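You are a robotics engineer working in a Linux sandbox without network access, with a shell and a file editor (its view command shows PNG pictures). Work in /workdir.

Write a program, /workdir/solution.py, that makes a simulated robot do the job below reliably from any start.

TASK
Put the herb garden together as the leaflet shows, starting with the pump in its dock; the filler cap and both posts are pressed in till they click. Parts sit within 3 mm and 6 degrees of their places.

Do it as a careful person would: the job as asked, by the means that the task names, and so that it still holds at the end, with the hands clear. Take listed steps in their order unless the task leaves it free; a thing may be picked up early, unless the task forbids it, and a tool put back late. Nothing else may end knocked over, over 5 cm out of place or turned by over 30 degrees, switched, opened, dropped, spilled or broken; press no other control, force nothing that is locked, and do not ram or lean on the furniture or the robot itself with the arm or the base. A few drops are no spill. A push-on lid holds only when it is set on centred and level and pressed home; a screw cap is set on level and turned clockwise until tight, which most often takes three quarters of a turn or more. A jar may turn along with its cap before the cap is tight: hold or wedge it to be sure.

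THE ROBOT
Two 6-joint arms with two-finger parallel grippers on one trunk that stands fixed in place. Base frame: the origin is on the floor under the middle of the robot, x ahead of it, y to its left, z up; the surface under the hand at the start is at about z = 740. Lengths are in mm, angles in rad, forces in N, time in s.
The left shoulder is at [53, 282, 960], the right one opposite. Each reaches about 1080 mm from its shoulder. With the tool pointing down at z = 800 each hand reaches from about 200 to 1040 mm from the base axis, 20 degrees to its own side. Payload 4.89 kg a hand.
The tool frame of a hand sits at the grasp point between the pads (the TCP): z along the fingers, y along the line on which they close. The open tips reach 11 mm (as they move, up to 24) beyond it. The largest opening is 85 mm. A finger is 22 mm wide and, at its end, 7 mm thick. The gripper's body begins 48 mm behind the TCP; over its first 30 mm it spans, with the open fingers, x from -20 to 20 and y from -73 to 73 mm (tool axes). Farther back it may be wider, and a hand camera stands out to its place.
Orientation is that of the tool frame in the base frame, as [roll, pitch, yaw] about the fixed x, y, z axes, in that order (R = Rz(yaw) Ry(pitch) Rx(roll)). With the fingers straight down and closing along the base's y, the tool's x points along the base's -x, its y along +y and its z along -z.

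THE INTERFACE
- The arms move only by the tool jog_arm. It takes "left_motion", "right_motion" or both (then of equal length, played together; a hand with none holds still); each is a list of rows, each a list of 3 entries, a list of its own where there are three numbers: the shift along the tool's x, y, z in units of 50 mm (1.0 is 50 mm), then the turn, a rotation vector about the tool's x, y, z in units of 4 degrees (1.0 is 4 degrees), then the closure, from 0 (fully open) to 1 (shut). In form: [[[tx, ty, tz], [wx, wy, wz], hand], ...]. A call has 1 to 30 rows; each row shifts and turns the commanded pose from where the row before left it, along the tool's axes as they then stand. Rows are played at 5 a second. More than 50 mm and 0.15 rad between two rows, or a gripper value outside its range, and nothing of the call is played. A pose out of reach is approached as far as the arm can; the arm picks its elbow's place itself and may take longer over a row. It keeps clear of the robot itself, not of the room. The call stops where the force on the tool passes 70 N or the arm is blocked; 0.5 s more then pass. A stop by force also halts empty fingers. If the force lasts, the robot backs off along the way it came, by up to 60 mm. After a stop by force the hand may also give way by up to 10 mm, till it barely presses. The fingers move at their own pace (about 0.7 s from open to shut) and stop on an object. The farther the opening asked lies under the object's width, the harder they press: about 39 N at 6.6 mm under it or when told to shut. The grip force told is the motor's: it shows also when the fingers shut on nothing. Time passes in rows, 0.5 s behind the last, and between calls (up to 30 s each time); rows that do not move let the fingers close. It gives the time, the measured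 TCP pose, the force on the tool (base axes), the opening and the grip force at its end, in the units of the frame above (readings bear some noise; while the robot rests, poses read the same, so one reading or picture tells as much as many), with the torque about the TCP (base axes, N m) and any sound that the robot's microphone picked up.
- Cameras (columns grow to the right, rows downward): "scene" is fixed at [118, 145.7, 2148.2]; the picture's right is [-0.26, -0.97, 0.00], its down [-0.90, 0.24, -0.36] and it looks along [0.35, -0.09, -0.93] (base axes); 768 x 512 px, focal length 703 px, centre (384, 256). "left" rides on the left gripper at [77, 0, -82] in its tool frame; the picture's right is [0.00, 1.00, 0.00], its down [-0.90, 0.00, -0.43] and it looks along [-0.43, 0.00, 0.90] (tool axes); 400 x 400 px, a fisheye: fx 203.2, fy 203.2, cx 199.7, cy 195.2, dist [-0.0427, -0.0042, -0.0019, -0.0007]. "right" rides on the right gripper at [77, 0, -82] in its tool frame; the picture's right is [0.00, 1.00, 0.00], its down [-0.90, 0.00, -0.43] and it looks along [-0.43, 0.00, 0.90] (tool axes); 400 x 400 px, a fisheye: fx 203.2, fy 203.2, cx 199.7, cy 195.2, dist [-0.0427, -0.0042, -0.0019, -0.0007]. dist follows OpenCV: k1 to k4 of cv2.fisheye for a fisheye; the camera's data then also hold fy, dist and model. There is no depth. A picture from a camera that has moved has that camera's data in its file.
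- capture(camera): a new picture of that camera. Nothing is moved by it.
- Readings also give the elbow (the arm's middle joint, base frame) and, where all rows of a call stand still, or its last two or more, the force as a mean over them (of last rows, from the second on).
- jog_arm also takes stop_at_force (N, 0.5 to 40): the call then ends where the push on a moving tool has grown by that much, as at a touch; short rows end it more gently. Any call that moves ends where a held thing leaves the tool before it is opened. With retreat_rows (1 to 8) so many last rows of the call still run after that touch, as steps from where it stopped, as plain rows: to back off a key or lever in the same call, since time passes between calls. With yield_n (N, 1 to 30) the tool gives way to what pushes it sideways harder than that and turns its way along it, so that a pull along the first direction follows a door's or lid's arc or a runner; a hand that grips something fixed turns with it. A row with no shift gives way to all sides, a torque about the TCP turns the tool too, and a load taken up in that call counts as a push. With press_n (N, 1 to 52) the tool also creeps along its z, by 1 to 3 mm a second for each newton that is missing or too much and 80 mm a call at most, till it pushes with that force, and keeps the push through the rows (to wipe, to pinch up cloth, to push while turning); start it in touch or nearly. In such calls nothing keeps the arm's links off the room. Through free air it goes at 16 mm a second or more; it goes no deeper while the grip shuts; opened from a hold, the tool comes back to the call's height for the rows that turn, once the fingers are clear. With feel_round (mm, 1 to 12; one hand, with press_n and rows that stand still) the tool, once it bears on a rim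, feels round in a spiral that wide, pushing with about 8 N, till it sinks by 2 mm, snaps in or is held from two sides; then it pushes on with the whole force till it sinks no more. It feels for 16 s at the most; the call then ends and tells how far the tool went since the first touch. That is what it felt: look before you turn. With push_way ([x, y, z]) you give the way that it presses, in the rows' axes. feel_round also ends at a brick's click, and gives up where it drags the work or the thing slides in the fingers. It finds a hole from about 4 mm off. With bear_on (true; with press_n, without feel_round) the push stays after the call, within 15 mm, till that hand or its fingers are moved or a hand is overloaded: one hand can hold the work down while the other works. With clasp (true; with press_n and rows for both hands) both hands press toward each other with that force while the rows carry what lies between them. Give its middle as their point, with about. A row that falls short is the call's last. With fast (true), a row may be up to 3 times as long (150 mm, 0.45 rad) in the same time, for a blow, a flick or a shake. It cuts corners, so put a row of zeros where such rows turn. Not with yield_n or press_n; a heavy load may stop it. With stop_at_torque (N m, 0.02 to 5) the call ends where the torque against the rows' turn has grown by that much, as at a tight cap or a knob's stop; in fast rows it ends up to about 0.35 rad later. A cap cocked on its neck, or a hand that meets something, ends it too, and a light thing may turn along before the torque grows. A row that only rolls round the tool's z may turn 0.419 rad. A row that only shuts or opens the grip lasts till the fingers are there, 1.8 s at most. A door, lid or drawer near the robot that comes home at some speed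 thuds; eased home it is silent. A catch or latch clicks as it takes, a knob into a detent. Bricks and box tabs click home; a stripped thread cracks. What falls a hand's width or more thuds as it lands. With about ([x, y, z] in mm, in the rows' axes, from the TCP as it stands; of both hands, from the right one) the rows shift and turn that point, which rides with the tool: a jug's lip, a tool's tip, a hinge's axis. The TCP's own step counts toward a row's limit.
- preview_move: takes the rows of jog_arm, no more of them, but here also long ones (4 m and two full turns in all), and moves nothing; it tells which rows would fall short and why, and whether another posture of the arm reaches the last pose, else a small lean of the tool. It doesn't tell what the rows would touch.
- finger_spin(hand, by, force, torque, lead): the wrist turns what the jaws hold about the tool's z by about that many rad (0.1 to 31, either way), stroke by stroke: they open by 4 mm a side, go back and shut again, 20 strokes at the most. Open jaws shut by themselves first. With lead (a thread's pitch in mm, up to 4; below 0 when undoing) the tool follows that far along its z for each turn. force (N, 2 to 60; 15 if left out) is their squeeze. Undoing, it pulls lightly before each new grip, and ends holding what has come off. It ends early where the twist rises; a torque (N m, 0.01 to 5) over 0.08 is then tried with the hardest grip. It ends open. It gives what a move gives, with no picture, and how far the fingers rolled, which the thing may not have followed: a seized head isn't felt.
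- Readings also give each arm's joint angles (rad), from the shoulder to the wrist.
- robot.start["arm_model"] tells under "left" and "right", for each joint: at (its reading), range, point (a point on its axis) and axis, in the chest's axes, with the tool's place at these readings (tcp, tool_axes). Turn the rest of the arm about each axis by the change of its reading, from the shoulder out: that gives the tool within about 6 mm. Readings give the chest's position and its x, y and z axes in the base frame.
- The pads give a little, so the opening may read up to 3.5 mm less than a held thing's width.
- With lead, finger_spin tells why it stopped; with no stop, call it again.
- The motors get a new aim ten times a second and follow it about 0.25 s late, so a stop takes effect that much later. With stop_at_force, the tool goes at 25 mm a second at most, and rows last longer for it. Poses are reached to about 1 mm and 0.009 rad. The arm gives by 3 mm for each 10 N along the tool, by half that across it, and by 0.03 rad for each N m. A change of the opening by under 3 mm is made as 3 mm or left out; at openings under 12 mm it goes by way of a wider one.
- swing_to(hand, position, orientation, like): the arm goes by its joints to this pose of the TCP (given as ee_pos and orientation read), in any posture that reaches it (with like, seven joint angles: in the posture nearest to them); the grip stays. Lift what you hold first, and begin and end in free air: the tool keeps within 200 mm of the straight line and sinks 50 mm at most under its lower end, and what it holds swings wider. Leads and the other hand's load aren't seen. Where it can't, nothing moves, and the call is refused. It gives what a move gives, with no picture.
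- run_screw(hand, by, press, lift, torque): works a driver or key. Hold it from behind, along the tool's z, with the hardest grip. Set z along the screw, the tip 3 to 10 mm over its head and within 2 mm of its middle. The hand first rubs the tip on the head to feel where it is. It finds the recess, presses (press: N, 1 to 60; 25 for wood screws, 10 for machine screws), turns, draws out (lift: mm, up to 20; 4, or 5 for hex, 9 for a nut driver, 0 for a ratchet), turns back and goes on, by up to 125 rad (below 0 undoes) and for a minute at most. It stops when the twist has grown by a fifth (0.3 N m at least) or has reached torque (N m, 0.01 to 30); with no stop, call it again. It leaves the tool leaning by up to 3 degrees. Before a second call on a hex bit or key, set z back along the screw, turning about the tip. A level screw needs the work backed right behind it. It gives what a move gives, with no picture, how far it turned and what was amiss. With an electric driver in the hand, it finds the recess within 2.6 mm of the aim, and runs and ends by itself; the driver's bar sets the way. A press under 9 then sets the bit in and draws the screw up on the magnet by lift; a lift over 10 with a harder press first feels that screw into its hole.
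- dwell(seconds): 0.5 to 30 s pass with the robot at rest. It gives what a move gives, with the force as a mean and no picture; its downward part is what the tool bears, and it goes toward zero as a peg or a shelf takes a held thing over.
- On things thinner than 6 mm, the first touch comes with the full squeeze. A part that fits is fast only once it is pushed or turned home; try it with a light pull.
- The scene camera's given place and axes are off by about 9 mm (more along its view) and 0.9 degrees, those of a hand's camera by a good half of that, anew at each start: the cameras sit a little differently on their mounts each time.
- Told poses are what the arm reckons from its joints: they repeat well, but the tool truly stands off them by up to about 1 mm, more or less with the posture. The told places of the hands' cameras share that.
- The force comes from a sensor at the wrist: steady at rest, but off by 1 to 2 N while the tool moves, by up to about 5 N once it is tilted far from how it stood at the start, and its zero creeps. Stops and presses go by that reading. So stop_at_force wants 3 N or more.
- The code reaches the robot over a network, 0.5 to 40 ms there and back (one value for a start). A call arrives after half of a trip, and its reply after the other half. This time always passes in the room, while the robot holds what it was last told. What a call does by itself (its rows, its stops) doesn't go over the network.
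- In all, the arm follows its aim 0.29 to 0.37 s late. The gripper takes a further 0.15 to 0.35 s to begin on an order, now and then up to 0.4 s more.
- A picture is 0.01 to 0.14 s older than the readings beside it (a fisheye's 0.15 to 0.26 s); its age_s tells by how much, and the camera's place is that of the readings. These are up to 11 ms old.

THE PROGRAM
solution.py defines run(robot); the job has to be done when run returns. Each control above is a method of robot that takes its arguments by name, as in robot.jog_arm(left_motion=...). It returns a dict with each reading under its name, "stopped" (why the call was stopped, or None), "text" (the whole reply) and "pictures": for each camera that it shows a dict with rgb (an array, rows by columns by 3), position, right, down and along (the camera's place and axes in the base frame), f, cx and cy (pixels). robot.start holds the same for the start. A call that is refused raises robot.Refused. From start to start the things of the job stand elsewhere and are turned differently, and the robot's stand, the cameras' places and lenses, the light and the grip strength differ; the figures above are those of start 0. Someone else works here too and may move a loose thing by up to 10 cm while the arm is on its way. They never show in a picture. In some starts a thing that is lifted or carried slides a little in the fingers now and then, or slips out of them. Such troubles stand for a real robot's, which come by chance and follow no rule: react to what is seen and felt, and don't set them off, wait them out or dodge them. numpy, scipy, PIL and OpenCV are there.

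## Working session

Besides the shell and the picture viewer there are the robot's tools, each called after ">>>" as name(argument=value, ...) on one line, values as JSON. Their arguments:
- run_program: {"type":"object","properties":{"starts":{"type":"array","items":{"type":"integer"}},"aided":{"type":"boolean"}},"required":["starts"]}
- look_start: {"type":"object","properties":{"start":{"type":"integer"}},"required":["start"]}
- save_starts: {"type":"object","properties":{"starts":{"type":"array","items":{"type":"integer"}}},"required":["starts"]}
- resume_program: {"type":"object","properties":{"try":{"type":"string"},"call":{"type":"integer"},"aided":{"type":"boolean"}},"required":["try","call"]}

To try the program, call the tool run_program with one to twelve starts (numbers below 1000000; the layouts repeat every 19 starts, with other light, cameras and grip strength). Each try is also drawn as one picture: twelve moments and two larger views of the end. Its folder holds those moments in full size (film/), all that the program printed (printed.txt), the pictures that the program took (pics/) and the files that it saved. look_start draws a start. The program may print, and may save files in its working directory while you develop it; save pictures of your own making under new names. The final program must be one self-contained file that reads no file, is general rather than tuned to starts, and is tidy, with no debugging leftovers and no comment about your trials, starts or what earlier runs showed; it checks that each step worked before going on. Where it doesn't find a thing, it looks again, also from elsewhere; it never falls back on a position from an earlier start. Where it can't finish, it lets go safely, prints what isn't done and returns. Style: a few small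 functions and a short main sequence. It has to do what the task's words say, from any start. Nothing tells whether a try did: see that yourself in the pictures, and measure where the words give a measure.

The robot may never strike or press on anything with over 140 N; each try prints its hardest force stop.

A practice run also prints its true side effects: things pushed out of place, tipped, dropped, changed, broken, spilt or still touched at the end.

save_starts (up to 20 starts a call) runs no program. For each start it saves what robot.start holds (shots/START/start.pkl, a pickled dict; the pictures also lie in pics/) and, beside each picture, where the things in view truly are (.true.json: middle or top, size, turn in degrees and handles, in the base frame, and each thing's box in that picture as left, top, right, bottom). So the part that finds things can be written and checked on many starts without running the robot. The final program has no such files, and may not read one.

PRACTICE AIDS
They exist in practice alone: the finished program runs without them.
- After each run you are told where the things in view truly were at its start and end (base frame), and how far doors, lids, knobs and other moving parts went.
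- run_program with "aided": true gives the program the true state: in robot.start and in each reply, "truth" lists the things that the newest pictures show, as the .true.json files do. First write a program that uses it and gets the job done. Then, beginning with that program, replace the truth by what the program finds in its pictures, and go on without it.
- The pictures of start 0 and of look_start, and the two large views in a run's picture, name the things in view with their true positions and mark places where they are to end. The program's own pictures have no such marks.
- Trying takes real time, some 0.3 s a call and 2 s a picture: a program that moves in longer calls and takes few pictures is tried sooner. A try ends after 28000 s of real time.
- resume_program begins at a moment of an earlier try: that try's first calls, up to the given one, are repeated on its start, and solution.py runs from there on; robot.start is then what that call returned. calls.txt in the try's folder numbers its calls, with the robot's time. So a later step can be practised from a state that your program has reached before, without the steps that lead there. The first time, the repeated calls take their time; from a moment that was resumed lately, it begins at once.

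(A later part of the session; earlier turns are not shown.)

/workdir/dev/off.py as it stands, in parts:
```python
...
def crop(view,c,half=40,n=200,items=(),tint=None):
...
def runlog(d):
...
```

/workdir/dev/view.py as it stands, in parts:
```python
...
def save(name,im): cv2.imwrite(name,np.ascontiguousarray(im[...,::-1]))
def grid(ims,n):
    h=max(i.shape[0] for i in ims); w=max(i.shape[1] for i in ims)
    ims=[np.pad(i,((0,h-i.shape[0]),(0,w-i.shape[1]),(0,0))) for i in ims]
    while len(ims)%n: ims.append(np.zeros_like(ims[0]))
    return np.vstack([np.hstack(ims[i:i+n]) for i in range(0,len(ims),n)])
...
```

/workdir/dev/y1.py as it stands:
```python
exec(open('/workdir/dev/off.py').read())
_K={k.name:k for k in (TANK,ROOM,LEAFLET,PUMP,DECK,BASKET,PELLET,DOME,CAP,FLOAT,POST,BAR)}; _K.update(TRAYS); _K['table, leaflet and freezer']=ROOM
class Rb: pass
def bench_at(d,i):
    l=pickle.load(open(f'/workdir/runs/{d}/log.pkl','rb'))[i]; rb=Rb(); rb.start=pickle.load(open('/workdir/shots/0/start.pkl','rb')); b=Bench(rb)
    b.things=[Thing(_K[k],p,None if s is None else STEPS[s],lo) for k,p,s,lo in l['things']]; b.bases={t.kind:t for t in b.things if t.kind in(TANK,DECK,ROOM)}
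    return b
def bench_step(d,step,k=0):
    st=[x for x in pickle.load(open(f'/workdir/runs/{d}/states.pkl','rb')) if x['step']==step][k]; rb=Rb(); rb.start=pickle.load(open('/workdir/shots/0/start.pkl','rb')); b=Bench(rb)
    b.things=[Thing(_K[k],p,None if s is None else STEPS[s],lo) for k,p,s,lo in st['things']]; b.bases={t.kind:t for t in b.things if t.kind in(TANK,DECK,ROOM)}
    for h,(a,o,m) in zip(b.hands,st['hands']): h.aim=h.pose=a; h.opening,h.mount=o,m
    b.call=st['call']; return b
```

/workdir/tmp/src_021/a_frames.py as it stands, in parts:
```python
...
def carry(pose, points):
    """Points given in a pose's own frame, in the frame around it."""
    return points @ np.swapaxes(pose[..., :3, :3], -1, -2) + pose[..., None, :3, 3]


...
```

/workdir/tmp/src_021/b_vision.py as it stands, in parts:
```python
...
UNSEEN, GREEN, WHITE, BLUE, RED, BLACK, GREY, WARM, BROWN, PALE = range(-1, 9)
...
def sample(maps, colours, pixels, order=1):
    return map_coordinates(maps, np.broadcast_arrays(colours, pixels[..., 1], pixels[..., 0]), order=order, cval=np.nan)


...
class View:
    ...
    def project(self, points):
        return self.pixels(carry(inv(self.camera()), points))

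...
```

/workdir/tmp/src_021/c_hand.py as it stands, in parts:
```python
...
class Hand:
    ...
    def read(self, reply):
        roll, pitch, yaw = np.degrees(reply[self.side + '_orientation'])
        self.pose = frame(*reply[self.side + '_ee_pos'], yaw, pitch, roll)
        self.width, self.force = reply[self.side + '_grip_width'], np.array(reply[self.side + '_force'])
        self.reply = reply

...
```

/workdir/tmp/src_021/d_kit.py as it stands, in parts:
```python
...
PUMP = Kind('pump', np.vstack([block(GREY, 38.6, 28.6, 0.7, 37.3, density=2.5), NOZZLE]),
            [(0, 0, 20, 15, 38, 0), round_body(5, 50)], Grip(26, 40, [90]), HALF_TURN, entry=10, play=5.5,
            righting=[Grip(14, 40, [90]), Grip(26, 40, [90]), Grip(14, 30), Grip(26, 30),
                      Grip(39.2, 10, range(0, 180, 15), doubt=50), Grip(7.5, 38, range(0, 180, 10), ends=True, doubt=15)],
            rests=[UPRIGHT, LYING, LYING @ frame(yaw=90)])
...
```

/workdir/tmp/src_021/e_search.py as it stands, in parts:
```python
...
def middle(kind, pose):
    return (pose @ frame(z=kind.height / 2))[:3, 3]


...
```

>>> run_program(starts=[306,309,310,312,315,317,320,321], aided=true)

```text
start 306: the program ran to its end; ended at 1229 s after 434 calls; force stops 0; side effects: none; picture: runs/021_start306/film.png
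truly, at the start (base frame, mm): water pump middle [717.0, 366.0, 769.0], turned 1.0 degrees; grow deck middle [851.0, 198.0, 760.0], turned 1.0 degrees; grow basket middle [724.0, -273.0, 768.0], turned 58.0 degrees; peat pellet middle [790.0, -377.0, 771.0], turned -108.0 degrees; sprout dome middle [740.0, -445.0, 761.0], turned 127.0 degrees; grow basket middle [835.0, -290.0, 768.0], turned -90.0 degrees; peat pellet middle [911.0, -335.0, 771.0], turned -104.0 degrees; sprout dome middle [843.0, -491.0, 761.0], turned 156.0 degrees; grow basket middle [920.0, -261.0, 768.0], turned 106.0 degrees; peat pellet middle [881.0, -406.0, 771.0], turned 139.0 degrees; sprout dome middle [914.0, -466.0, 761.0], turned -90.0 degrees; grow basket middle [995.0, -290.0, 768.0], turned -90.0 degrees; peat pellet middle [970.0, -392.0, 771.0], turned -96.0 degrees; sprout dome middle [994.0, -466.0, 761.0], turned -90.0 degrees; float stick middle [857.0, 370.0, 784.0], turned -89.0 degrees; light bar middle [848.0, 317.0, 752.0], turned 1.0 degrees
truly, at the end (base frame, mm): grow deck middle [895.0, -63.0, 816.0], turned -90.0 degrees; grow basket middle [916.0, 20.0, 801.0], turned 98.0 degrees; peat pellet middle [916.0, 21.0, 807.0], turned -59.0 degrees; sprout dome middle [916.0, 20.0, 833.0], turned -172.0 degrees; grow basket middle [916.0, -35.0, 801.0], turned -40.0 degrees; peat pellet middle [916.0, -93.0, 807.0], turned -65.0 degrees; sprout dome middle [916.0, -34.0, 833.0], turned -107.0 degrees; grow basket middle [916.0, -92.0, 801.0], turned 76.0 degrees; peat pellet middle [917.0, -35.0, 807.0], turned -171.0 degrees; sprout dome middle [916.0, -92.0, 833.0], turned -7.0 degrees; grow basket middle [917.0, -147.0, 801.0], turned -41.0 degrees; peat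 pellet middle [917.0, -148.0, 807.0], turned -37.0 degrees; sprout dome middle [917.0, -148.0, 833.0], turned 3.0 degrees; float stick middle [858.0, 37.0, 808.0], turned -119.0 degrees; light bar middle [916.0, -63.0, 971.0], turned -90.0 degrees; filler cap middle [859.0, -163.0, 819.0], turned -78.0 degrees

start 309: the program ran to its end; ended at 1203 s after 419 calls; force stops 0; side effects: none; picture: runs/021_start309/film.png
truly, at the start (base frame, mm): water pump middle [710.0, 372.0, 769.0], turned 5.0 degrees; grow deck middle [855.0, 213.0, 760.0], turned 5.0 degrees; grow basket middle [725.0, -356.0, 768.0], turned -27.0 degrees; peat pellet middle [753.0, -432.0, 771.0], turned -81.0 degrees; sprout dome middle [741.0, -500.0, 761.0], turned -84.0 degrees; grow basket middle [814.0, -293.0, 768.0], turned -62.0 degrees; peat pellet middle [811.0, -403.0, 771.0], turned -84.0 degrees; sprout dome middle [820.0, -491.0, 761.0], turned -84.0 degrees; grow basket middle [881.0, -307.0, 768.0], turned -84.0 degrees; peat pellet middle [856.0, -369.0, 771.0], turned -93.0 degrees; sprout dome middle [888.0, -477.0, 761.0], turned -119.0 degrees; grow basket middle [960.0, -299.0, 768.0], turned -84.0 degrees; peat pellet middle [939.0, -359.0, 771.0], turned -43.0 degrees; sprout dome middle [971.0, -453.0, 761.0], turned -150.0 degrees; float stick middle [875.0, 386.0, 784.0], turned -151.0 degrees; light bar middle [844.0, 331.0, 752.0], turned 5.0 degrees
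truly, at the end (base frame, mm): grow deck middle [895.0, -64.0, 816.0], turned -90.0 degrees; grow basket middle [918.0, 21.0, 801.0], turned 24.0 degrees; peat pellet middle [918.0, 22.0, 807.0], turned -23.0 degrees; sprout dome middle [918.0, 22.0, 833.0], turned -15.0 degrees; grow basket middle [917.0, -35.0, 801.0], turned -13.0 degrees; peat pellet middle [917.0, -35.0, 807.0], turned -43.0 degrees; sprout dome middle [917.0, -35.0, 833.0], turned -14.0 degrees; grow basket middle [917.0, -91.0, 801.0], turned -63.0 degrees; peat pellet middle [916.0, -92.0, 807.0], turned -42.0 degrees; sprout dome middle [916.0, -91.0, 833.0], turned -28.0 degrees; grow basket middle [917.0, -148.0, 801.0], turned -54.0 degrees; peat pellet middle [916.0, -148.0, 807.0], turned 17.0 degrees; sprout dome middle [916.0, -147.0, 833.0], turned -67.0 degrees; float stick middle [858.0, 36.0, 808.0], turned 179.0 degrees; light bar middle [918.0, -63.0, 971.0], turned -90.0 degrees; filler cap middle [860.0, -164.0, 819.0], turned -64.0 degrees

start 310: the program ran to its end; ended at 3980 s after 1021 calls; force stops 0; side effects: none; picture: runs/021_start310/film.png
truly, at the start (base frame, mm): water pump middle [724.0, 414.0, 769.0], turned 5.0 degrees; grow deck middle [868.0, 254.0, 760.0], turned 5.0 degrees; grow basket middle [738.0, -263.0, 768.0], turned 132.0 degrees; peat pellet middle [711.0, -334.0, 771.0], turned 153.0 degrees; sprout dome middle [726.0, -449.0, 761.0], turned 143.0 degrees; grow basket middle [813.0, -269.0, 768.0], turned -86.0 degrees; peat pellet middle [820.0, -357.0, 771.0], turned -86.0 degrees; sprout dome middle [827.0, -445.0, 761.0], turned -86.0 degrees; grow basket middle [893.0, -263.0, 768.0], turned -86.0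 degrees; peat pellet middle [867.0, -331.0, 771.0], turned -64.0 degrees; sprout dome middle [907.0, -439.0, 761.0], turned -86.0 degrees; grow basket middle [972.0, -245.0, 768.0], turned -40.0 degrees; peat pellet middle [932.0, -381.0, 771.0], turned -118.0 degrees; sprout dome middle [987.0, -432.0, 761.0], turned -86.0 degrees; float stick middle [864.0, 426.0, 784.0], turned -85.0 degrees; light bar middle [858.0, 372.0, 752.0], turned 5.0 degrees
truly, at the end (base frame, mm): grow deck middle [893.0, -12.0, 816.0], turned -90.0 degrees; grow basket middle [914.0, 72.0, 801.0], turned 153.0 degrees; peat pellet middle [915.0, 73.0, 807.0], turned -166.0 degrees; sprout dome middle [914.0, 72.0, 833.0], turned -161.0 degrees; grow basket middle [915.0, 16.0, 801.0], turned -35.0 degrees; peat pellet middle [915.0, 18.0, 807.0], turned -56.0 degrees; sprout dome middle [915.0, 17.0, 833.0], turned -27.0 degrees; grow basket middle [915.0, -39.0, 801.0], turned -66.0 degrees; peat pellet middle [915.0, -38.0, 807.0], turned -24.0 degrees; sprout dome middle [915.0, -39.0, 833.0], turned 37.0 degrees; grow basket middle [917.0, -94.0, 801.0], turned 2.0 degrees; peat pellet middle [916.0, -95.0, 807.0], turned -48.0 degrees; sprout dome middle [916.0, -94.0, 833.0], turned 9.0 degrees; float stick middle [856.0, 89.0, 808.0], turned -115.0 degrees; light bar middle [856.0, 401.0, 764.0], turned -2.0 degrees; filler cap middle [858.0, -112.0, 819.0], turned -64.0 degrees

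start 312: the program ran to its end; ended at 1343 s after 477 calls; force stops 0; side effects: none; picture: runs/021_start312/film.png
truly, at the start (base frame, mm): water pump middle [680.0, 424.0, 769.0], turned 0.0 degrees; grow deck middle [810.0, 252.0, 760.0], turned 0.0 degrees; grow basket middle [697.0, -234.0, 768.0], turned 114.0 degrees; peat pellet middle [625.0, -275.0, 767.0], turned -102.0 degrees; sprout dome middle [688.0, -402.0, 761.0], turned 99.0 degrees; grow basket middle [780.0, -220.0, 768.0], turned 165.0 degrees; peat pellet middle [784.0, -361.0, 771.0], turned -139.0 degrees; sprout dome middle [778.0, -448.0, 761.0], turned -6.0 degrees; grow basket middle [850.0, -253.0, 768.0], turned -90.0 degrees; peat pellet middle [885.0, -311.0, 771.0], turned 18.0 degrees; sprout dome middle [853.0, -414.0, 761.0], turned -18.0 degrees; grow basket middle [930.0, -253.0, 768.0], turned -90.0 degrees; peat pellet middle [939.0, -303.0, 771.0], turned 103.0 degrees; sprout dome middle [944.0, -417.0, 761.0], turned 116.0 degrees; float stick middle [820.0, 424.0, 784.0], turned -90.0 degrees; light bar middle [810.0, 371.0, 752.0], turned 0.0 degrees
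truly, at the end (base frame, mm): grow deck middle [846.0, -14.0, 816.0], turned -90.0 degrees; grow basket middle [868.0, 70.0, 801.0], turned 156.0 degrees; peat pellet middle [867.0, 69.0, 807.0], turned -61.0 degrees; sprout dome middle [868.0, 70.0, 833.0], turned 156.0 degrees; grow basket middle [868.0, 15.0, 801.0], turned -110.0 degrees; peat pellet middle [867.0, 15.0, 807.0], turned -79.0 degrees; sprout dome middle [867.0, 14.0, 833.0], turned 124.0 degrees; grow basket middle [867.0, -41.0, 801.0], turned -22.0 degrees; peat pellet middle [867.0, -42.0, 807.0], turned 66.0 degrees; sprout dome middle [867.0, -41.0, 833.0], turned 76.0 degrees; grow basket middle [868.0, -97.0, 801.0], turned 10.0 degrees; peat pellet middle [868.0, -97.0, 807.0], turned 164.0 degrees; sprout dome middle [869.0, -96.0, 833.0], turned -134.0 degrees; float stick middle [810.0, 86.0, 808.0], turned -110.0 degrees; light bar middle [868.0, -14.0, 971.0], turned -90.0 degrees; filler cap middle [810.0, -114.0, 819.0], turned -172.0 degrees

start 315: the program ran to its end; ended at 1240 s after 451 calls; force stops 0; side effects: none; picture: runs/021_start315/film.png
truly, at the start (base frame, mm): water pump middle [575.0, 507.0, 769.0], turned -3.0 degrees; grow deck middle [695.0, 328.0, 760.0], turned -3.0 degrees; grow basket middle [605.0, -241.0, 768.0], turned -161.0 degrees; peat pellet middle [563.0, -319.0, 771.0], turned 122.0 degrees; sprout dome middle [596.0, -390.0, 761.0], turned -86.0 degrees; grow basket middle [678.0, -184.0, 768.0], turned -54.0 degrees; peat pellet middle [750.0, -267.0, 771.0], turned -43.0 degrees; sprout dome middle [676.0, -385.0, 761.0], turned -86.0 degrees; grow basket middle [743.0, -203.0, 768.0], turned -86.0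 degrees; peat pellet middle [718.0, -322.0, 771.0], turned -103.0 degrees; sprout dome middle [756.0, -379.0, 761.0], turned -86.0 degrees; grow basket middle [823.0, -198.0, 768.0], turned -86.0 degrees; peat pellet middle [682.0, -269.0, 771.0], turned 10.0 degrees; sprout dome middle [836.0, -373.0, 761.0], turned -86.0 degrees; float stick middle [692.0, 498.0, 784.0], turned -112.0 degrees; light bar middle [702.0, 447.0, 752.0], turned -3.0 degrees
truly, at the end (base frame, mm): grow deck middle [746.0, 36.0, 816.0], turned -90.0 degrees; grow basket middle [769.0, 121.0, 801.0], turned -133.0 degrees; peat pellet middle [768.0, 119.0, 807.0], turned 171.0 degrees; sprout dome middle [768.0, 121.0, 833.0], turned -98.0 degrees; grow basket middle [767.0, 64.0, 801.0], turned -14.0 degrees; peat pellet middle [768.0, -47.0, 807.0], turned 26.0 degrees; sprout dome middle [767.0, 63.0, 833.0], turned 1.0 degrees; grow basket middle [769.0, 8.0, 801.0], turned -96.0 degrees; peat pellet middle [768.0, 8.0, 807.0], turned 16.0 degrees; sprout dome middle [769.0, 7.0, 833.0], turned 160.0 degrees; grow basket middle [767.0, -47.0, 801.0], turned -37.0 degrees; peat pellet middle [767.0, 63.0, 807.0], turned 68.0 degrees; sprout dome middle [767.0, -47.0, 833.0], turned 34.0 degrees; float stick middle [710.0, 136.0, 808.0], turned -143.0 degrees; light bar middle [767.0, 35.0, 971.0], turned -90.0 degrees; filler cap middle [710.0, -64.0, 819.0], turned -83.0 degrees

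start 317: the program ran to its end; ended at 1343 s after 486 calls; force stops 0; side effects: none; picture: runs/021_start317/film.png
truly, at the start (base frame, mm): water pump middle [572.0, 398.0, 769.0], turned -2.0 degrees; grow deck middle [697.0, 223.0, 760.0], turned -2.0 degrees; grow basket middle [569.0, -307.0, 768.0], turned 80.0 degrees; peat pellet middle [622.0, -419.0, 771.0], turned 104.0 degrees; sprout dome middle [565.0, -498.0, 761.0], turned 145.0 degrees; grow basket middle [669.0, -309.0, 768.0], turned -91.0 degrees; peat pellet middle [719.0, -393.0, 771.0], turned -132.0 degrees; sprout dome middle [675.0, -504.0, 761.0], turned 130.0 degrees; grow basket middle [743.0, -337.0, 768.0], turned -172.0 degrees; peat pellet middle [843.0, -435.0, 771.0], turned 18.0 degrees; sprout dome middle [753.0, -467.0, 761.0], turned 146.0 degrees; grow basket middle [816.0, -298.0, 768.0], turned -67.0 degrees; peat pellet middle [809.0, -381.0, 771.0], turned 12.0 degrees; sprout dome middle [826.0, -488.0, 761.0], turned -91.0 degrees; float stick middle [712.0, 394.0, 784.0], turned -92.0 degrees; light bar middle [701.0, 342.0, 752.0], turned -2.0 degrees
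truly, at the end (base frame, mm): grow deck middle [745.0, -63.0, 816.0], turned -90.0 degrees; grow basket middle [767.0, 21.0, 801.0], turned 120.0 degrees; peat pellet middle [766.0, 22.0, 807.0], turned 174.0 degrees; sprout dome middle [767.0, 22.0, 833.0], turned -127.0 degrees; grow basket middle [768.0, -34.0, 801.0], turned -31.0 degrees; peat pellet middle [769.0, -33.0, 807.0], turned -62.0 degrees; sprout dome middle [768.0, -34.0, 833.0], turned -99.0 degrees; grow basket middle [768.0, -91.0, 801.0], turned -153.0 degrees; peat pellet middle [767.0, -148.0, 807.0], turned 108.0 degrees; sprout dome middle [767.0, -90.0, 833.0], turned -44.0 degrees; grow basket middle [767.0, -147.0, 801.0], turned 3.0 degrees; peat pellet middle [769.0, -90.0, 807.0], turned 83.0 degrees; sprout dome middle [767.0, -147.0, 833.0], turned 33.0 degrees; float stick middle [710.0, 37.0, 808.0], turned -102.0 degrees; light bar middle [768.0, -64.0, 971.0], turned -90.0 degrees; filler cap middle [709.0, -163.0, 819.0], turned -162.0 degrees

start 320: the program ran to its end; ended at 1101 s after 390 calls; force stops 0; side effects: none; picture: runs/021_start320/film.png
truly, at the start (base frame, mm): water pump middle [580.0, 525.0, 769.0], turned 1.0 degrees; grow deck middle [713.0, 355.0, 760.0], turned 1.0 degrees; grow basket middle [613.0, -157.0, 768.0], turned 31.0 degrees; peat pellet middle [595.0, -227.0, 771.0], turned -97.0 degrees; sprout dome middle [583.0, -310.0, 761.0], turned -45.0 degrees; grow basket middle [676.0, -162.0, 768.0], turned -89.0 degrees; peat pellet middle [676.0, -225.0, 771.0], turned -14.0 degrees; sprout dome middle [671.0, -286.0, 761.0], turned 8.0 degrees; grow basket middle [737.0, -161.0, 768.0], turned 92.0 degrees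; peat pellet middle [756.0, -275.0, 771.0], turned -39.0 degrees; sprout dome middle [759.0, -336.0, 761.0], turned -89.0 degrees; grow basket middle [824.0, -132.0, 768.0], turned 12.0 degrees; peat pellet middle [842.0, -223.0, 771.0], turned -91.0 degrees; sprout dome middle [848.0, -325.0, 761.0], turned -168.0 degrees; float stick middle [720.0, 528.0, 784.0], turned -89.0 degrees; light bar middle [710.0, 474.0, 752.0], turned 1.0 degrees
truly, at the end (base frame, mm): grow deck middle [745.0, 86.0, 816.0], turned -90.0 degrees; grow basket middle [768.0, 170.0, 801.0], turned 51.0 degrees; peat pellet middle [768.0, 170.0, 807.0], turned -56.0 degrees; sprout dome middle [768.0, 170.0, 833.0], turned 17.0 degrees; grow basket middle [767.0, 115.0, 801.0], turned -78.0 degrees; peat pellet middle [767.0, 115.0, 807.0], turned 43.0 degrees; sprout dome middle [766.0, 115.0, 833.0], turned 146.0 degrees; grow basket middle [767.0, 58.0, 801.0], turned 131.0 degrees; peat pellet middle [767.0, 58.0, 807.0], turned 62.0 degrees; sprout dome middle [766.0, 57.0, 833.0], turned 94.0 degrees; grow basket middle [767.0, 2.0, 801.0], turned 102.0 degrees; peat pellet middle [768.0, 2.0, 807.0], turned -21.0 degrees; sprout dome middle [767.0, 2.0, 833.0], turned -40.0 degrees; float stick middle [709.0, 187.0, 808.0], turned -100.0 degrees; light bar middle [767.0, 85.0, 971.0], turned -90.0 degrees; filler cap middle [709.0, -14.0, 819.0], turned -149.0 degrees

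start 321: the program ran to its end; ended at 1263 s after 437 calls; force stops 0; side effects: none; picture: runs/021_start321/film.png
truly, at the start (base frame, mm): water pump middle [627.0, 423.0, 769.0], turned 2.0 degrees; grow deck middle [762.0, 255.0, 760.0], turned 2.0 degrees; grow basket middle [635.0, -253.0, 768.0], turned -5.0 degrees; peat pellet middle [601.0, -364.0, 771.0], turned 172.0 degrees; sprout dome middle [639.0, -445.0, 761.0], turned -89.0 degrees; grow basket middle [716.0, -268.0, 768.0], turned -89.0 degrees; peat pellet middle [718.0, -356.0, 771.0], turned -89.0 degrees; sprout dome middle [719.0, -444.0, 761.0], turned -89.0 degrees; grow basket middle [796.0, -267.0, 768.0], turned -89.0 degrees; peat pellet middle [759.0, -381.0, 771.0], turned -177.0 degrees; sprout dome middle [803.0, -465.0, 761.0], turned -110.0 degrees; grow basket middle [885.0, -238.0, 768.0], turned 56.0 degrees; peat pellet middle [805.0, -391.0, 771.0], turned -34.0 degrees; sprout dome middle [883.0, -417.0, 761.0], turned -38.0 degrees; float stick middle [771.0, 444.0, 784.0], turned -7.0 degrees; light bar middle [759.0, 374.0, 752.0], turned 2.0 degrees
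truly, at the end (base frame, mm): grow deck middle [795.0, -13.0, 816.0], turned -90.0 degrees; grow basket middle [818.0, 69.0, 801.0], turned 36.0 degrees; peat pellet middle [817.0, 69.0, 807.0], turned -128.0 degrees; sprout dome middle [818.0, 69.0, 833.0], turned 62.0 degrees; grow basket middle [818.0, 13.0, 801.0], turned -39.0 degrees; peat pellet middle [817.0, 14.0, 807.0], turned -23.0 degrees; sprout dome middle [817.0, 13.0, 833.0], turned 31.0 degrees; grow basket middle [817.0, -42.0, 801.0], turned -150.0 degrees; peat pellet middle [816.0, -43.0, 807.0], turned -87.0 degrees; sprout dome middle [817.0, -41.0, 833.0], turned 65.0 degrees; grow basket middle [817.0, -98.0, 801.0], turned 116.0 degrees; peat pellet middle [818.0, -99.0, 807.0], turned 75.0 degrees; sprout dome middle [817.0, -97.0, 833.0], turned 112.0 degrees; float stick middle [760.0, 87.0, 808.0], turned -17.0 degrees; light bar middle [817.0, -14.0, 971.0], turned -90.0 degrees; filler cap middle [759.0, -113.0, 819.0], turned -82.0 degrees
```

```bash
cd /workdir; python dev/sum.py -q 021
```

```text
== 021_start306 t 1229  OPEN [] real 959.8755249977112
16 post@365 m0.89(2.8,-3.4) p0.77(1.5,1.5) l60w16/44 n3[-1.3 1.4 2.5] snap*
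== 021_start309 t 1203  OPEN [] real 906.4409158229828
== 021_start310 t 3980  OPEN [18] real 3610.962376356125
0 pump@34 p0.98(0.6,0.8) l0w40/59 n1[0. -0.1 -0.4] m0.70(-0.6,-0.8) p1.00(0.2,0.3) r10w40/47 !! install the pump slipped out of the fingers lost['pump'] 
      FIND pump [ 891.4 -109.3 767.9] tilt 90 m0.85 true-est [1.6 0.3 0.1] tilt 90 yaw -0.5
0 pump@79 p0.97(1.4,-0.9) r60w40/91 n1[0.9 -0.2 1.1] 
      FIND pump [751.3 -84. 764.3] tilt 0 m1.01 true-est [-0.3 0. 0.7] tilt 0 yaw -0.6 m0.69(-1.2,0.7) p1.00(0.1,-0.3) !! take the pump slipped out of the fingers lost['pump'] 
      FIND pump [800.4 -75. 753. ] tilt 90 m0.88 true-est [-1.4 -0. 2. ] tilt 90 yaw -0.3
0 pump@139 p0.70(-1.5,-0.1) r100w40/99 n1[-0.1 -0.3 4.9] 
      FIND pump [749.7 56. 753.1] tilt 90 m0.82 true-est [0.3 0. 1.9] tilt 90 yaw -0.2 p0.73(0.2,-0.5) l40w40/82 n1[-0.6 -0.4 -0.2] 
      FIND pump [748.7 -82.8 764. ] tilt 0 m0.89 true-est [ 0.3 -0.2 1. ] tilt 0 yaw -0.2 m0.66(-0.9,-0.9) p1.00(-0.1,-0.2) r10w40/47 n1[0.3 -0.1 -0.9] p0.75(0.6,0.2)
1 deck@210 m0.89(0.,-1.8) p0.97(1.4,-0.7) l20w12/30 !! lower the deck does not go into its seat lost['deck'] 
      FIND deck [867.7 251.6 760.3] tilt 0 m1.03 true-est [ 0.3 1.4 -0.3] tilt 0 yaw 0.3
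18 light bar@618 p0.99(-0.8,-1.) !! take the light bar slipped out of the fingers lost['light bar'] 
      FIND light bar [855.5 400. 763.7] tilt 90 m0.53 true-est [0.5 1. 0.3] tilt 90 yaw -0.6
18 light bar@715 !! install no hand could bring the light bar to its seat lost['light bar'] 
      FIND light bar [855.5 399.9 764.1] tilt 90 m0.54 true-est [ 0.5 1.1 -0.1] tilt 90 yaw -0.6
18 light bar@767 !! install no hand could bring the light bar to its seat lost['light bar'] 
      FIND light bar [855.4 399.8 764. ] tilt 90 m0.54 true-est [0.6 1.2 0. ] tilt 90 yaw -0.6
   ...
== 021_start312 t 1344  OPEN [] real 979.9198606014252
3 basket@106 m0.82(-0.2,-0.1) p0.99(-0.3,-0.5) !! take the fingers did not get the basket lost['basket'] 
      FIND basket [ 733.4 -278.9 767.4] tilt 0 m0.99 true-est [-0.4 -0.1 0.6] tilt 0
12 dome@313 m0.79(0.3,1.2) p0.86(1.6,1.9) !! take the dome slipped out of the fingers lost['dome'] 
      FIND dome [ 877.9 -414.2 760.8] tilt 0 m0.94 true-est [-0.9 -0.8 0.2] tilt 0
== 021_start315 t 1240  OPEN [] real 985.5650572776794
10 dome@223 m0.91(-0.1,-0.4) p0.99(1.3,0.4) r10w45/25 thud !! install the dome slipped out of the fingers lost['dome'] 
      FIND dome [ 676.7 -176.3 767.8] tilt 89 m0.85 true-est [-0.7 -0.7 -0.8] tilt 89
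11 dome@275 m0.88(-1.3,-0.) p0.98(1.,0.5) !! take the fingers did not get the dome lost['dome'] 
      FIND dome [ 702.5 -333.8 761.9] tilt 0 m0.87 true-est [ 0.5 -0.2 -0.9] tilt 0
== 021_start317 t 1343  OPEN [] real 1042.807829618454
0 pump@34 m0.78(-1.9,-1.7) p0.33(0.5,1.) !! take the pump is not where it was lost['pump'] 
      FIND pump [572.5 397.5 769.3] tilt 0 m0.63 true-est [-0.5 0.5 -0.3] tilt 0 yaw -64.6
0 pump@63 m0.77(-0.6,0.3) p0.43(-0.2,-0.1) l20w40/38 !! lower the pump does not go into its seat lost['pump'] 
      FIND pump [569.5 400.2 768.8] tilt 0 m0.77 true-est [-0.5 -1.2 0.2] tilt 0 yaw -1.1
0 pump@136 m0.78(-1.,-0.1) p0.27(-0.2,-1.5) l20w40/38 n1[-0.7 -0.7 0.1] p0.56(-0.6,1.2)
== 021_start320 t 1101  OPEN [] real 817.7899994850159
== 021_start321 t 1263  OPEN [] real 1030.690213680267
10 dome@233 m0.83(0.9,-1.3) p0.98(0.8,1.3) !! take the fingers did not get the dome lost['dome'] 
      FIND dome [ 693.1 -390.8 763.4] tilt 0 m0.94 true-est [-0.1 -0.2 -2.4] tilt 0
18 light bar@414 m0.88(1.,-0.1) p0.99(-1.4,-0.1) l20w40/42 n3[0.4 1.4 1.1] p0.97(0.2,-0.3)
```

```bash
cd /workdir; export OMP_NUM_THREADS=1; cat dev/u4.py; cat dev/z7.py; grep -n "LOCATE pump\|HUNT\|FIND\|SURVEY" -A0 runs/021_start317/trace.txt | head -20; sed -n '/STEP 1 deck/,/TROUBLE/p' runs/021_start310/trace.txt | cut -c1-260 | head -40
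```

```text
exec(open('/workdir/dev/off.py').read())
# u4.py kind[:mate|:loose|:seated] RUN.. : crops of confirms, refitted with the present models
kind,_,mode=sys.argv[1].partition(':'); ims=[]
for d in sys.argv[2:]:
  L=runlog(d)
  for i,l in enumerate(L):
    if 'confirm' not in l: continue
    name,part,p0,p=l['confirm']; k=KINDS[name]
    m='mate' if not part else 'loose' if ('take' in l['name']) else 'seated'
    if not name.startswith(kind) or (mode and m!=mode): continue
    v=l['view']; sh=k.shape if part else next(s.mate for s in STEPS if s.kind is k)
    p=fit(sh,p0,[v],slack(k,2))
    c=carry(p,sh[:,:3]).mean(0); half=max(30,abs(sh[:,:2]).max()*1.5,np.ptp(sh[:,2])*.35)
    im=crop(v,c,half,260,[(sh,p)]); cv2.putText(im,f'{d[9:]}/{i} {match(sh,p[None],[v])[0]:.2f}',(5,15),0,.5,(255,255,0),1); ims.append(im)
save('/tmp/a.png',grid(ims[:24],min(6,len(ims))))
# z7.py KIND RUNPREFIX.. : repeats the logged 'locate' fits of a part and compares with the truth
exec(open('/workdir/dev/off.py').read())
name=sys.argv[1]; kind=KINDS[name]
if os.path.exists('/tmp/variant.py'): exec(open('/tmp/variant.py').read())
runs=[d for d in sorted(os.listdir('/workdir/runs')) if d[:3] in sys.argv[2:]]
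R={'loose':[],'seated':[]}
for d in runs:
    for l in runlog(d):
        if 'confirm' not in l: continue
        n,part,p0,p=l['confirm']
        if n!=name or not part or p0[2,2]<.99: continue
        t=truth_of(l,name,p)
        if not t or t['tilt']>2: continue
        v=l['view']; q=fit(kind.shape,p0,[v],slack(kind,2)); e=lambda q:[*(q[:2,3]-t['centre'][:2]),(numbers(q)[3]-t['yaw']+90)%180-90]
        R['loose' if 'take' in l['name'] else 'seated'].append([score(kind.shape,q,[v]),*e(q),*e(p)])
for k,x in R.items():
    x=np.array(x); print(k,len(x),'score',np.percentile(x[:,0],[0,10,50]),'new',x[:,1:4].mean(0),x[:,1:4].std(0),'old',x[:,4:].mean(0),x[:,4:].std(0))
19:SURVEY 
--
43:SURVEY 
--
63:LOCATE pump mate [ 756.7 -191.1  740.    -0.4] moved [-1.9 -1.7  0.  -0.6  0.   0. ] m0.78 
--
67:LOCATE pump part [572.4 398.4 744.   -1.3] moved [ 0.5  1.   0.  -1.   0.   0. ] m0.33 true-est [-0.4 -0.4  0. ] tilt 0 yaw -0.7
--
87:HUNT 0.70 [572.2 397.9 769.1] tilt 0
--
94:HUNT 0.63 [572.5 397.5 769.3] tilt 0
95:FIND pump [572.5 397.5 769.3] tilt 0 m0.63 true-est [-0.5  0.5 -0.3] tilt 0 yaw -64.6
--
101:LOCATE pump mate [ 757.  -190.7  740.     0.1] moved [-0.6  0.3  0.   0.   0.   0. ] m0.77 
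--
104:LOCATE pump part [ 572.2  397.4  744.3 -117.1] moved [-0.2 -0.1  0.   0.3 -0.  -0. ] m0.43 true-est [-0.2  0.6 -0.3] tilt 0 yaw -64.9
--
169:HUNT 0.72 [568.8 398.8 769.4] tilt 0
--
176:HUNT 0.77 [569.5 400.2 768.8] tilt 0
STEP 1 deck at call 210
  #211 t746 r overview/park/move n30 [ 369.5 -399.5 1080.3    0.2    0.1    0.2] lag[-0.5  0.5  0.3] w85.2 F[-0.7  1.2  0.8]   
  #213 t754 l look_at/travel/move n30 [ 853.6  -51.9 1010.8 -179.9   20.1   -0.1] lag[-1.3 -0.3  1.9] w85.2 F[ 0.9 -0.8 -0.6]   
  #214 t755 l look_at/travel/move n5 [ 855.   -52.   903.2 -179.8   20.1   -0.1] lag[ 0.1 -0.4  1. ] w85.2 F[ 0.5 -1.2  0. ]   
  #215 pic 62
LOCATE deck mate [894.7 -14.1 740.  -89.7] moved [ 0.  -1.8  0.  -0.   0.   0. ] m0.89 
  #216 t762 l look_at/travel/move n30 [911.7 278.9 929.3   9.3   2.5  -0.2] lag[-0.8 -0.  -0.1] w85.2 F[-0.1 -0.3 -0.2]   
  #217 t764 l look_at/travel/move n8 [947.1 312.7 887.9  35.  -10.2  -0.3] lag[ 0.  -0.5  0.3] w85.2 F[ 0.3 -0.2  0. ]   
  #218 pic 63
LOCATE deck part [869.2 252.  743.9   4.8] moved [ 1.4 -0.7 -0.1 -0.  -0.1 -0.3] m0.97 true-est [-1.1  1.9  0.1] tilt 0 yaw 0.2
  #219 t768 l take/travel/move n12 [866.6 225.8 813.8   4.8 -20.1  -0.2] lag[-0.1 -0.3 -0.1] w21.6 F[ 1.2 -0.6 -0.1]   
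  #220 t771 l bring/take/creep n9 [866.6 226.  786.8   4.8 -20.1  -0.2] lag[-0.1  0.1  0.2] w21.6 F[ 0.6 -1.1  0.1]   
  #221 t772 l bring/take/grip n1 [866.6 226.  786.9   4.8 -20.2  -0.2] lag[-0.1  0.   0.2] w12.0 F[-0.6 -0.8  2.1]   
  #222 t774 l bring/take/move n6 [866.6 226.2 879.9   4.9 -20.1  -0.3] lag[-0.   0.2 -0.1] w12.0 F[ 0.8 -1.  -3.1] HELD [869.1 252.3 836.9] true-est [-1.1  0.6  0.1] tilt 0 yaw 0.2  
TAKE deck w12 left pitch 20 plan 30
  #223 t778 l put/travel/move n18 [869.1  -9.7 867.  -89.7 -20.2   0.2] lag[ 0.4 -0.1  0.1] w12.0 F[ 0.   0.8 -2.6] HELD [895.3 -14.3 824.2] true-est [-0.2  2.2 -6.2] tilt 1 yaw -0.4  
  #224 t779 l put/lower/move n4 [869.1  -9.8 859.2 -89.7 -20.2  -0. ] lag[ 0.4 -0.2 -0.7] w12.0 F[-0.3  0.7 -2.6] HELD [895.1 -14.4 816.3] true-est [-0.1  2.3 -6.3] tilt 1 yaw -0.3  
  #225 t782 l put/lower/creep n18 [869.1 -10.  849.3 -89.9 -19.7   0.3] lag[ 0.4 -0.4 13.4] w12.0 F[-1.3  1.1  2.8] HELD [895.3 -14.2 806.5] true-est [-0.2  2.4 -6.5] tilt 0 yaw -0.2 STOP touch 
  #226 t784 l put/lower/move n4 [868.7 -10.2 859.7 -89.3 -20.8  -0.3] lag[-0.   0.6 -0.6] w12.0 F[ 0.   0.6 -2.7] HELD [894.5 -15.1 816.8] true-est [ 0.4  2.9 -6.8] tilt 1 yaw 0.4  
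  #227 t787 l put/lower/creep n19 [868.4 -10.5 849.1 -89.6 -20.2  -0.1] lag[-0.3  0.3 13.2] w12.0 F[-0.2  0.4  0.2] HELD [894.4 -15.  806.2] true-est [ 0.6  3.  -6.2] tilt 0 yaw -0.4 STOP touch 
  #228 t788 l put/lower/move n4 [869.3  -8.1 859.8 -89.5 -20.5  -0.4] lag[ 0.6  0.3 -0.3] w12.0 F[-0.2  0.6 -3. ] HELD [895.1 -12.9 816.8] true-est [-0.2  2.8 -5.8] tilt 0 yaw -0.3  
  #229 t791 l put/lower/creep n19 [868.7  -8.2 853.2 -89.8 -20.    0. ] lag[-0.   0.2 17.3] w12.0 F[0.1 0.  0.3] HELD [894.7 -12.7 810.3] true-est [ 0.3  2.7 -6.3] tilt 2 yaw -0.2 STOP touch 
  #230 t792 l put/lower/move n4 [870.   -9.4 863.8 -89.6 -20.3  -0.4] lag[ 0.1  0.2 -0.4] w12.0 F[-0.6  1.  -2.8] HELD [895.8 -14.1 820.8] true-est [ 0.1  3.  -6.8] tilt 1 yaw -0.3  
  #231 t796 l put/lower/creep n21 [869.5  -9.4 849.1 -89.9 -20.9  -0.1] lag[-0.4  0.2 13.2] w12.0 F[-3.3 -0.5 -0.5] HELD [895.4 -14.6 806.3] true-est [ 0.5  2.4 -6.3] tilt 0 yaw -0.0 STOP touch 
  #232 t797 l put/lower/move n4 [868.1  -9.8 859.9 -89.4 -19.6  -0.1] lag[ 0.6 -0.2 -0.2] w12.0 F[-0.5  0.7 -2.6] HELD [894.1 -13.8 817. ] true-est [-0.1  3.  -6. ] tilt 1 yaw 0.4  
  #233 t800 l put/lower/creep n19 [868.2  -9.8 853.  -89.5 -19.5   0. ] lag[ 1.2  0.1 17.1] w12.0 F[0.2 0.6 0.3] HELD [894.3 -13.8 810.1] true-est [ 0.7  2.9 -6.1] tilt 1 yaw 0.5 STOP touch 
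  #234 t801 l put/lower/move n4 [869.9 -10.3 864.  -89.9 -20.4   0. ] lag[-0.   0.5  0. ] w12.0 F[-0.4  0.2 -2.6] HELD [895.9 -15.1 821.2] true-est [ 0.1  3.  -6.2] tilt 1 yaw -0.1  
  #235 t805 l put/lower/creep n21 [869.6 -10.6 849.  -89.9 -20.7   0.2] lag[-0.3  0.2 13.1] w12.0 F[-0.5 -0.1 -0.4] HELD [895.8 -15.6 806.3] true-est [ 0.3  2.4 -6.3] tilt 0 yaw -0.2 STOP touch 
  #236 t806 l put/lower/move n4 [869.9  -8.4 860.  -89.7 -19.5  -0.3] lag[-0. -0.  0.] w12.0 F[-0.4  0.5 -3. ] HELD [895.7 -12.5 817. ] true-est [ 0.2  2.7 -7. ] tilt 1 yaw -0.2  
  #237 t809 l put/lower/creep n19 [869.3  -8.7 853.2 -89.8 -19.3   0.3] lag[-0.6 -0.3 17.3] w12.0 F[ 0.5  0.8 -0.8] HELD [895.5 -12.6 810.4] true-est [ 0.5  2.8 -6.4] tilt 2 yaw -0.3 STOP touch 
  #238 t810 l put/lower/move n4 [868.6 -10.3 864.  -89.7 -20.6  -0.2] lag[ 1.1  0.5 -0.2] w12.0 F[ 0.   0.6 -2.6] HELD [894.5 -15.2 821.1] true-est [ 0.5  3.1 -6.1] tilt 0 yaw -0.2  
  #239 t814 l put/lower/creep n21 [868.  -10.5 849.  -89.9 -20.8   0.1] lag[ 1.4  0.4 13.1] w12.0 F[ 0.5  0.9 -0.7] HELD [894.1 -15.6 806.2] true-est [-0.   2.4 -6.2] tilt 0 yaw -0.1 STOP touch 
  #240 t815 l put/lower/move n4 [867.   -8.4 859.6 -89.5 -19.7  -0.3] lag[-0.5 -0.  -0.4] w12.0 F[-0.6  0.3 -2.7] HELD [892.8 -12.6 816.6] true-est [ 0.1  2.7 -6.6] tilt 1 yaw -0.4  
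  #241 t818 l put/lower/creep n19 [867.7  -8.5 853.2 -89.6 -19.3  -0. ] lag[-0.5  0.2 17.3] w12.0 F[ 0.9  0.6 -1.1] HELD [893.7 -12.4 810.3] true-est [ 0.3  2.6 -6.3] tilt 2 yaw -0.4 STOP touch 
  #242 t819 l put/lower/move n4 [868.2 -11.5 864.  -89.4 -20.4  -0.5] lag[-0.5  0.5 -0.2] w12.0 F[-0.2  0.5 -2.6] HELD [893.9 -16.2 821. ] true-est [-0.   3.1 -6. ] tilt 1 yaw -0.5  
  #243 t822 l put/lower/creep n21 [869.4 -11.  849.1 -89.8 -20.7  -0.2] lag[-0.2  1.3 13.2] w12.0 F[-1.4  1.5 -1.4] HELD [895.3 -16.1 806.2] true-est [-0.3  2.9 -6.2] tilt 0 yaw -0.1 STOP touch 
  #244 t824 l put/lower/move n4 [868.6  -7.9 860.1 -89.4 -19.8   0.1] lag[-0.1 -0.7  0. ] w12.0 F[-0.5  0.  -2.9] HELD [894.7 -12.  817.2] true-est [ 0.3  3.1 -6.2] tilt 1 yaw 0.4  
  #245 t826 l put/lower/creep n19 [868.2  -7.9 853.1 -89.5 -19.4   0.2] lag[-0.5 -0.7 17.2] w12.0 F[-0.1 -0.2 -0.3] HELD [894.4 -11.8 810.3] true-est [ 0.7  3.  -6.3] tilt 2 yaw 0.4 STOP touch 
  #246 t828 l put/lower/move n4 [870.1 -12.1 864.1 -89.8 -20.5  -0.3] lag[ 0.2 -0.1  0. ] w12.0 F[-0.3  0.5 -2.8] HELD [895.9 -17.  821.1] true-est [ 0.   2.9 -6.1] tilt 1 yaw -0.1  
  #247 t830 l put/lower/creep n21 [869.8 -11.7 855.3 -89.8 -20.8  -0.1] lag[-0.2 -0.2 19.4] w12.0 F[-1.5  1.2 -1.3] HELD [895.8 -16.8 812.5] true-est [ 0.2  2.6 -6.5] tilt 0 yaw -0.2 STOP touch 
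```

```bash
cd /workdir; export OMP_NUM_THREADS=1; cat > /tmp/q.py <<'Q'
exec(open('/workdir/dev/y1.py').read())
L=runlog('021_start317'); ims=[]
for i,l in enumerate(L):
    if 'confirm' in l and l['confirm'][0]=='pump' and l['confirm'][1]:
        v=l['view']; p=l['confirm'][3]; c=middle(PUMP,p); print(i,v.hand.gains)
        px=v.project(carry(p,np.array([[12,0,38],[-12,5,38],[0,-10,38],[40,0,0]]))); print(sample(v.rgb,np.arange(3)[:,None],px).T)
        ims+= [crop(v,c,50,260),crop(v,c,50,260,tint=(GREY,1.2,700))]
save('/tmp/a.png',grid(ims,4))
Q
python -W ignore /tmp/q.py
```

```text
16 [1.04 1.   0.96]
[[ 94.    78.8   69.71]
 [101.78  85.    74.01]
 [108.89  94.11  78.28]
 [120.49 122.2  122.59]]
27 [1.04 1.   0.96]
[[ 59.    51.3   46.8 ]
 [ 44.1   39.    36.57]
 [ 51.16  44.79  40.76]
 [255.23 242.57 221.37]]
38 [1.04 1.   0.96]
[[ 95.73  83.79  71.52]
 [ 97.25  82.47  72.27]
 [101.9   85.24  73.24]
 [115.55 117.9  116.06]]
39 [1.04 1.   0.96]
[[51.02 42.62 37.15]
 [68.64 61.11 53.72]
 [45.08 39.94 35.6 ]
 [80.52 70.46 59.31]]
```

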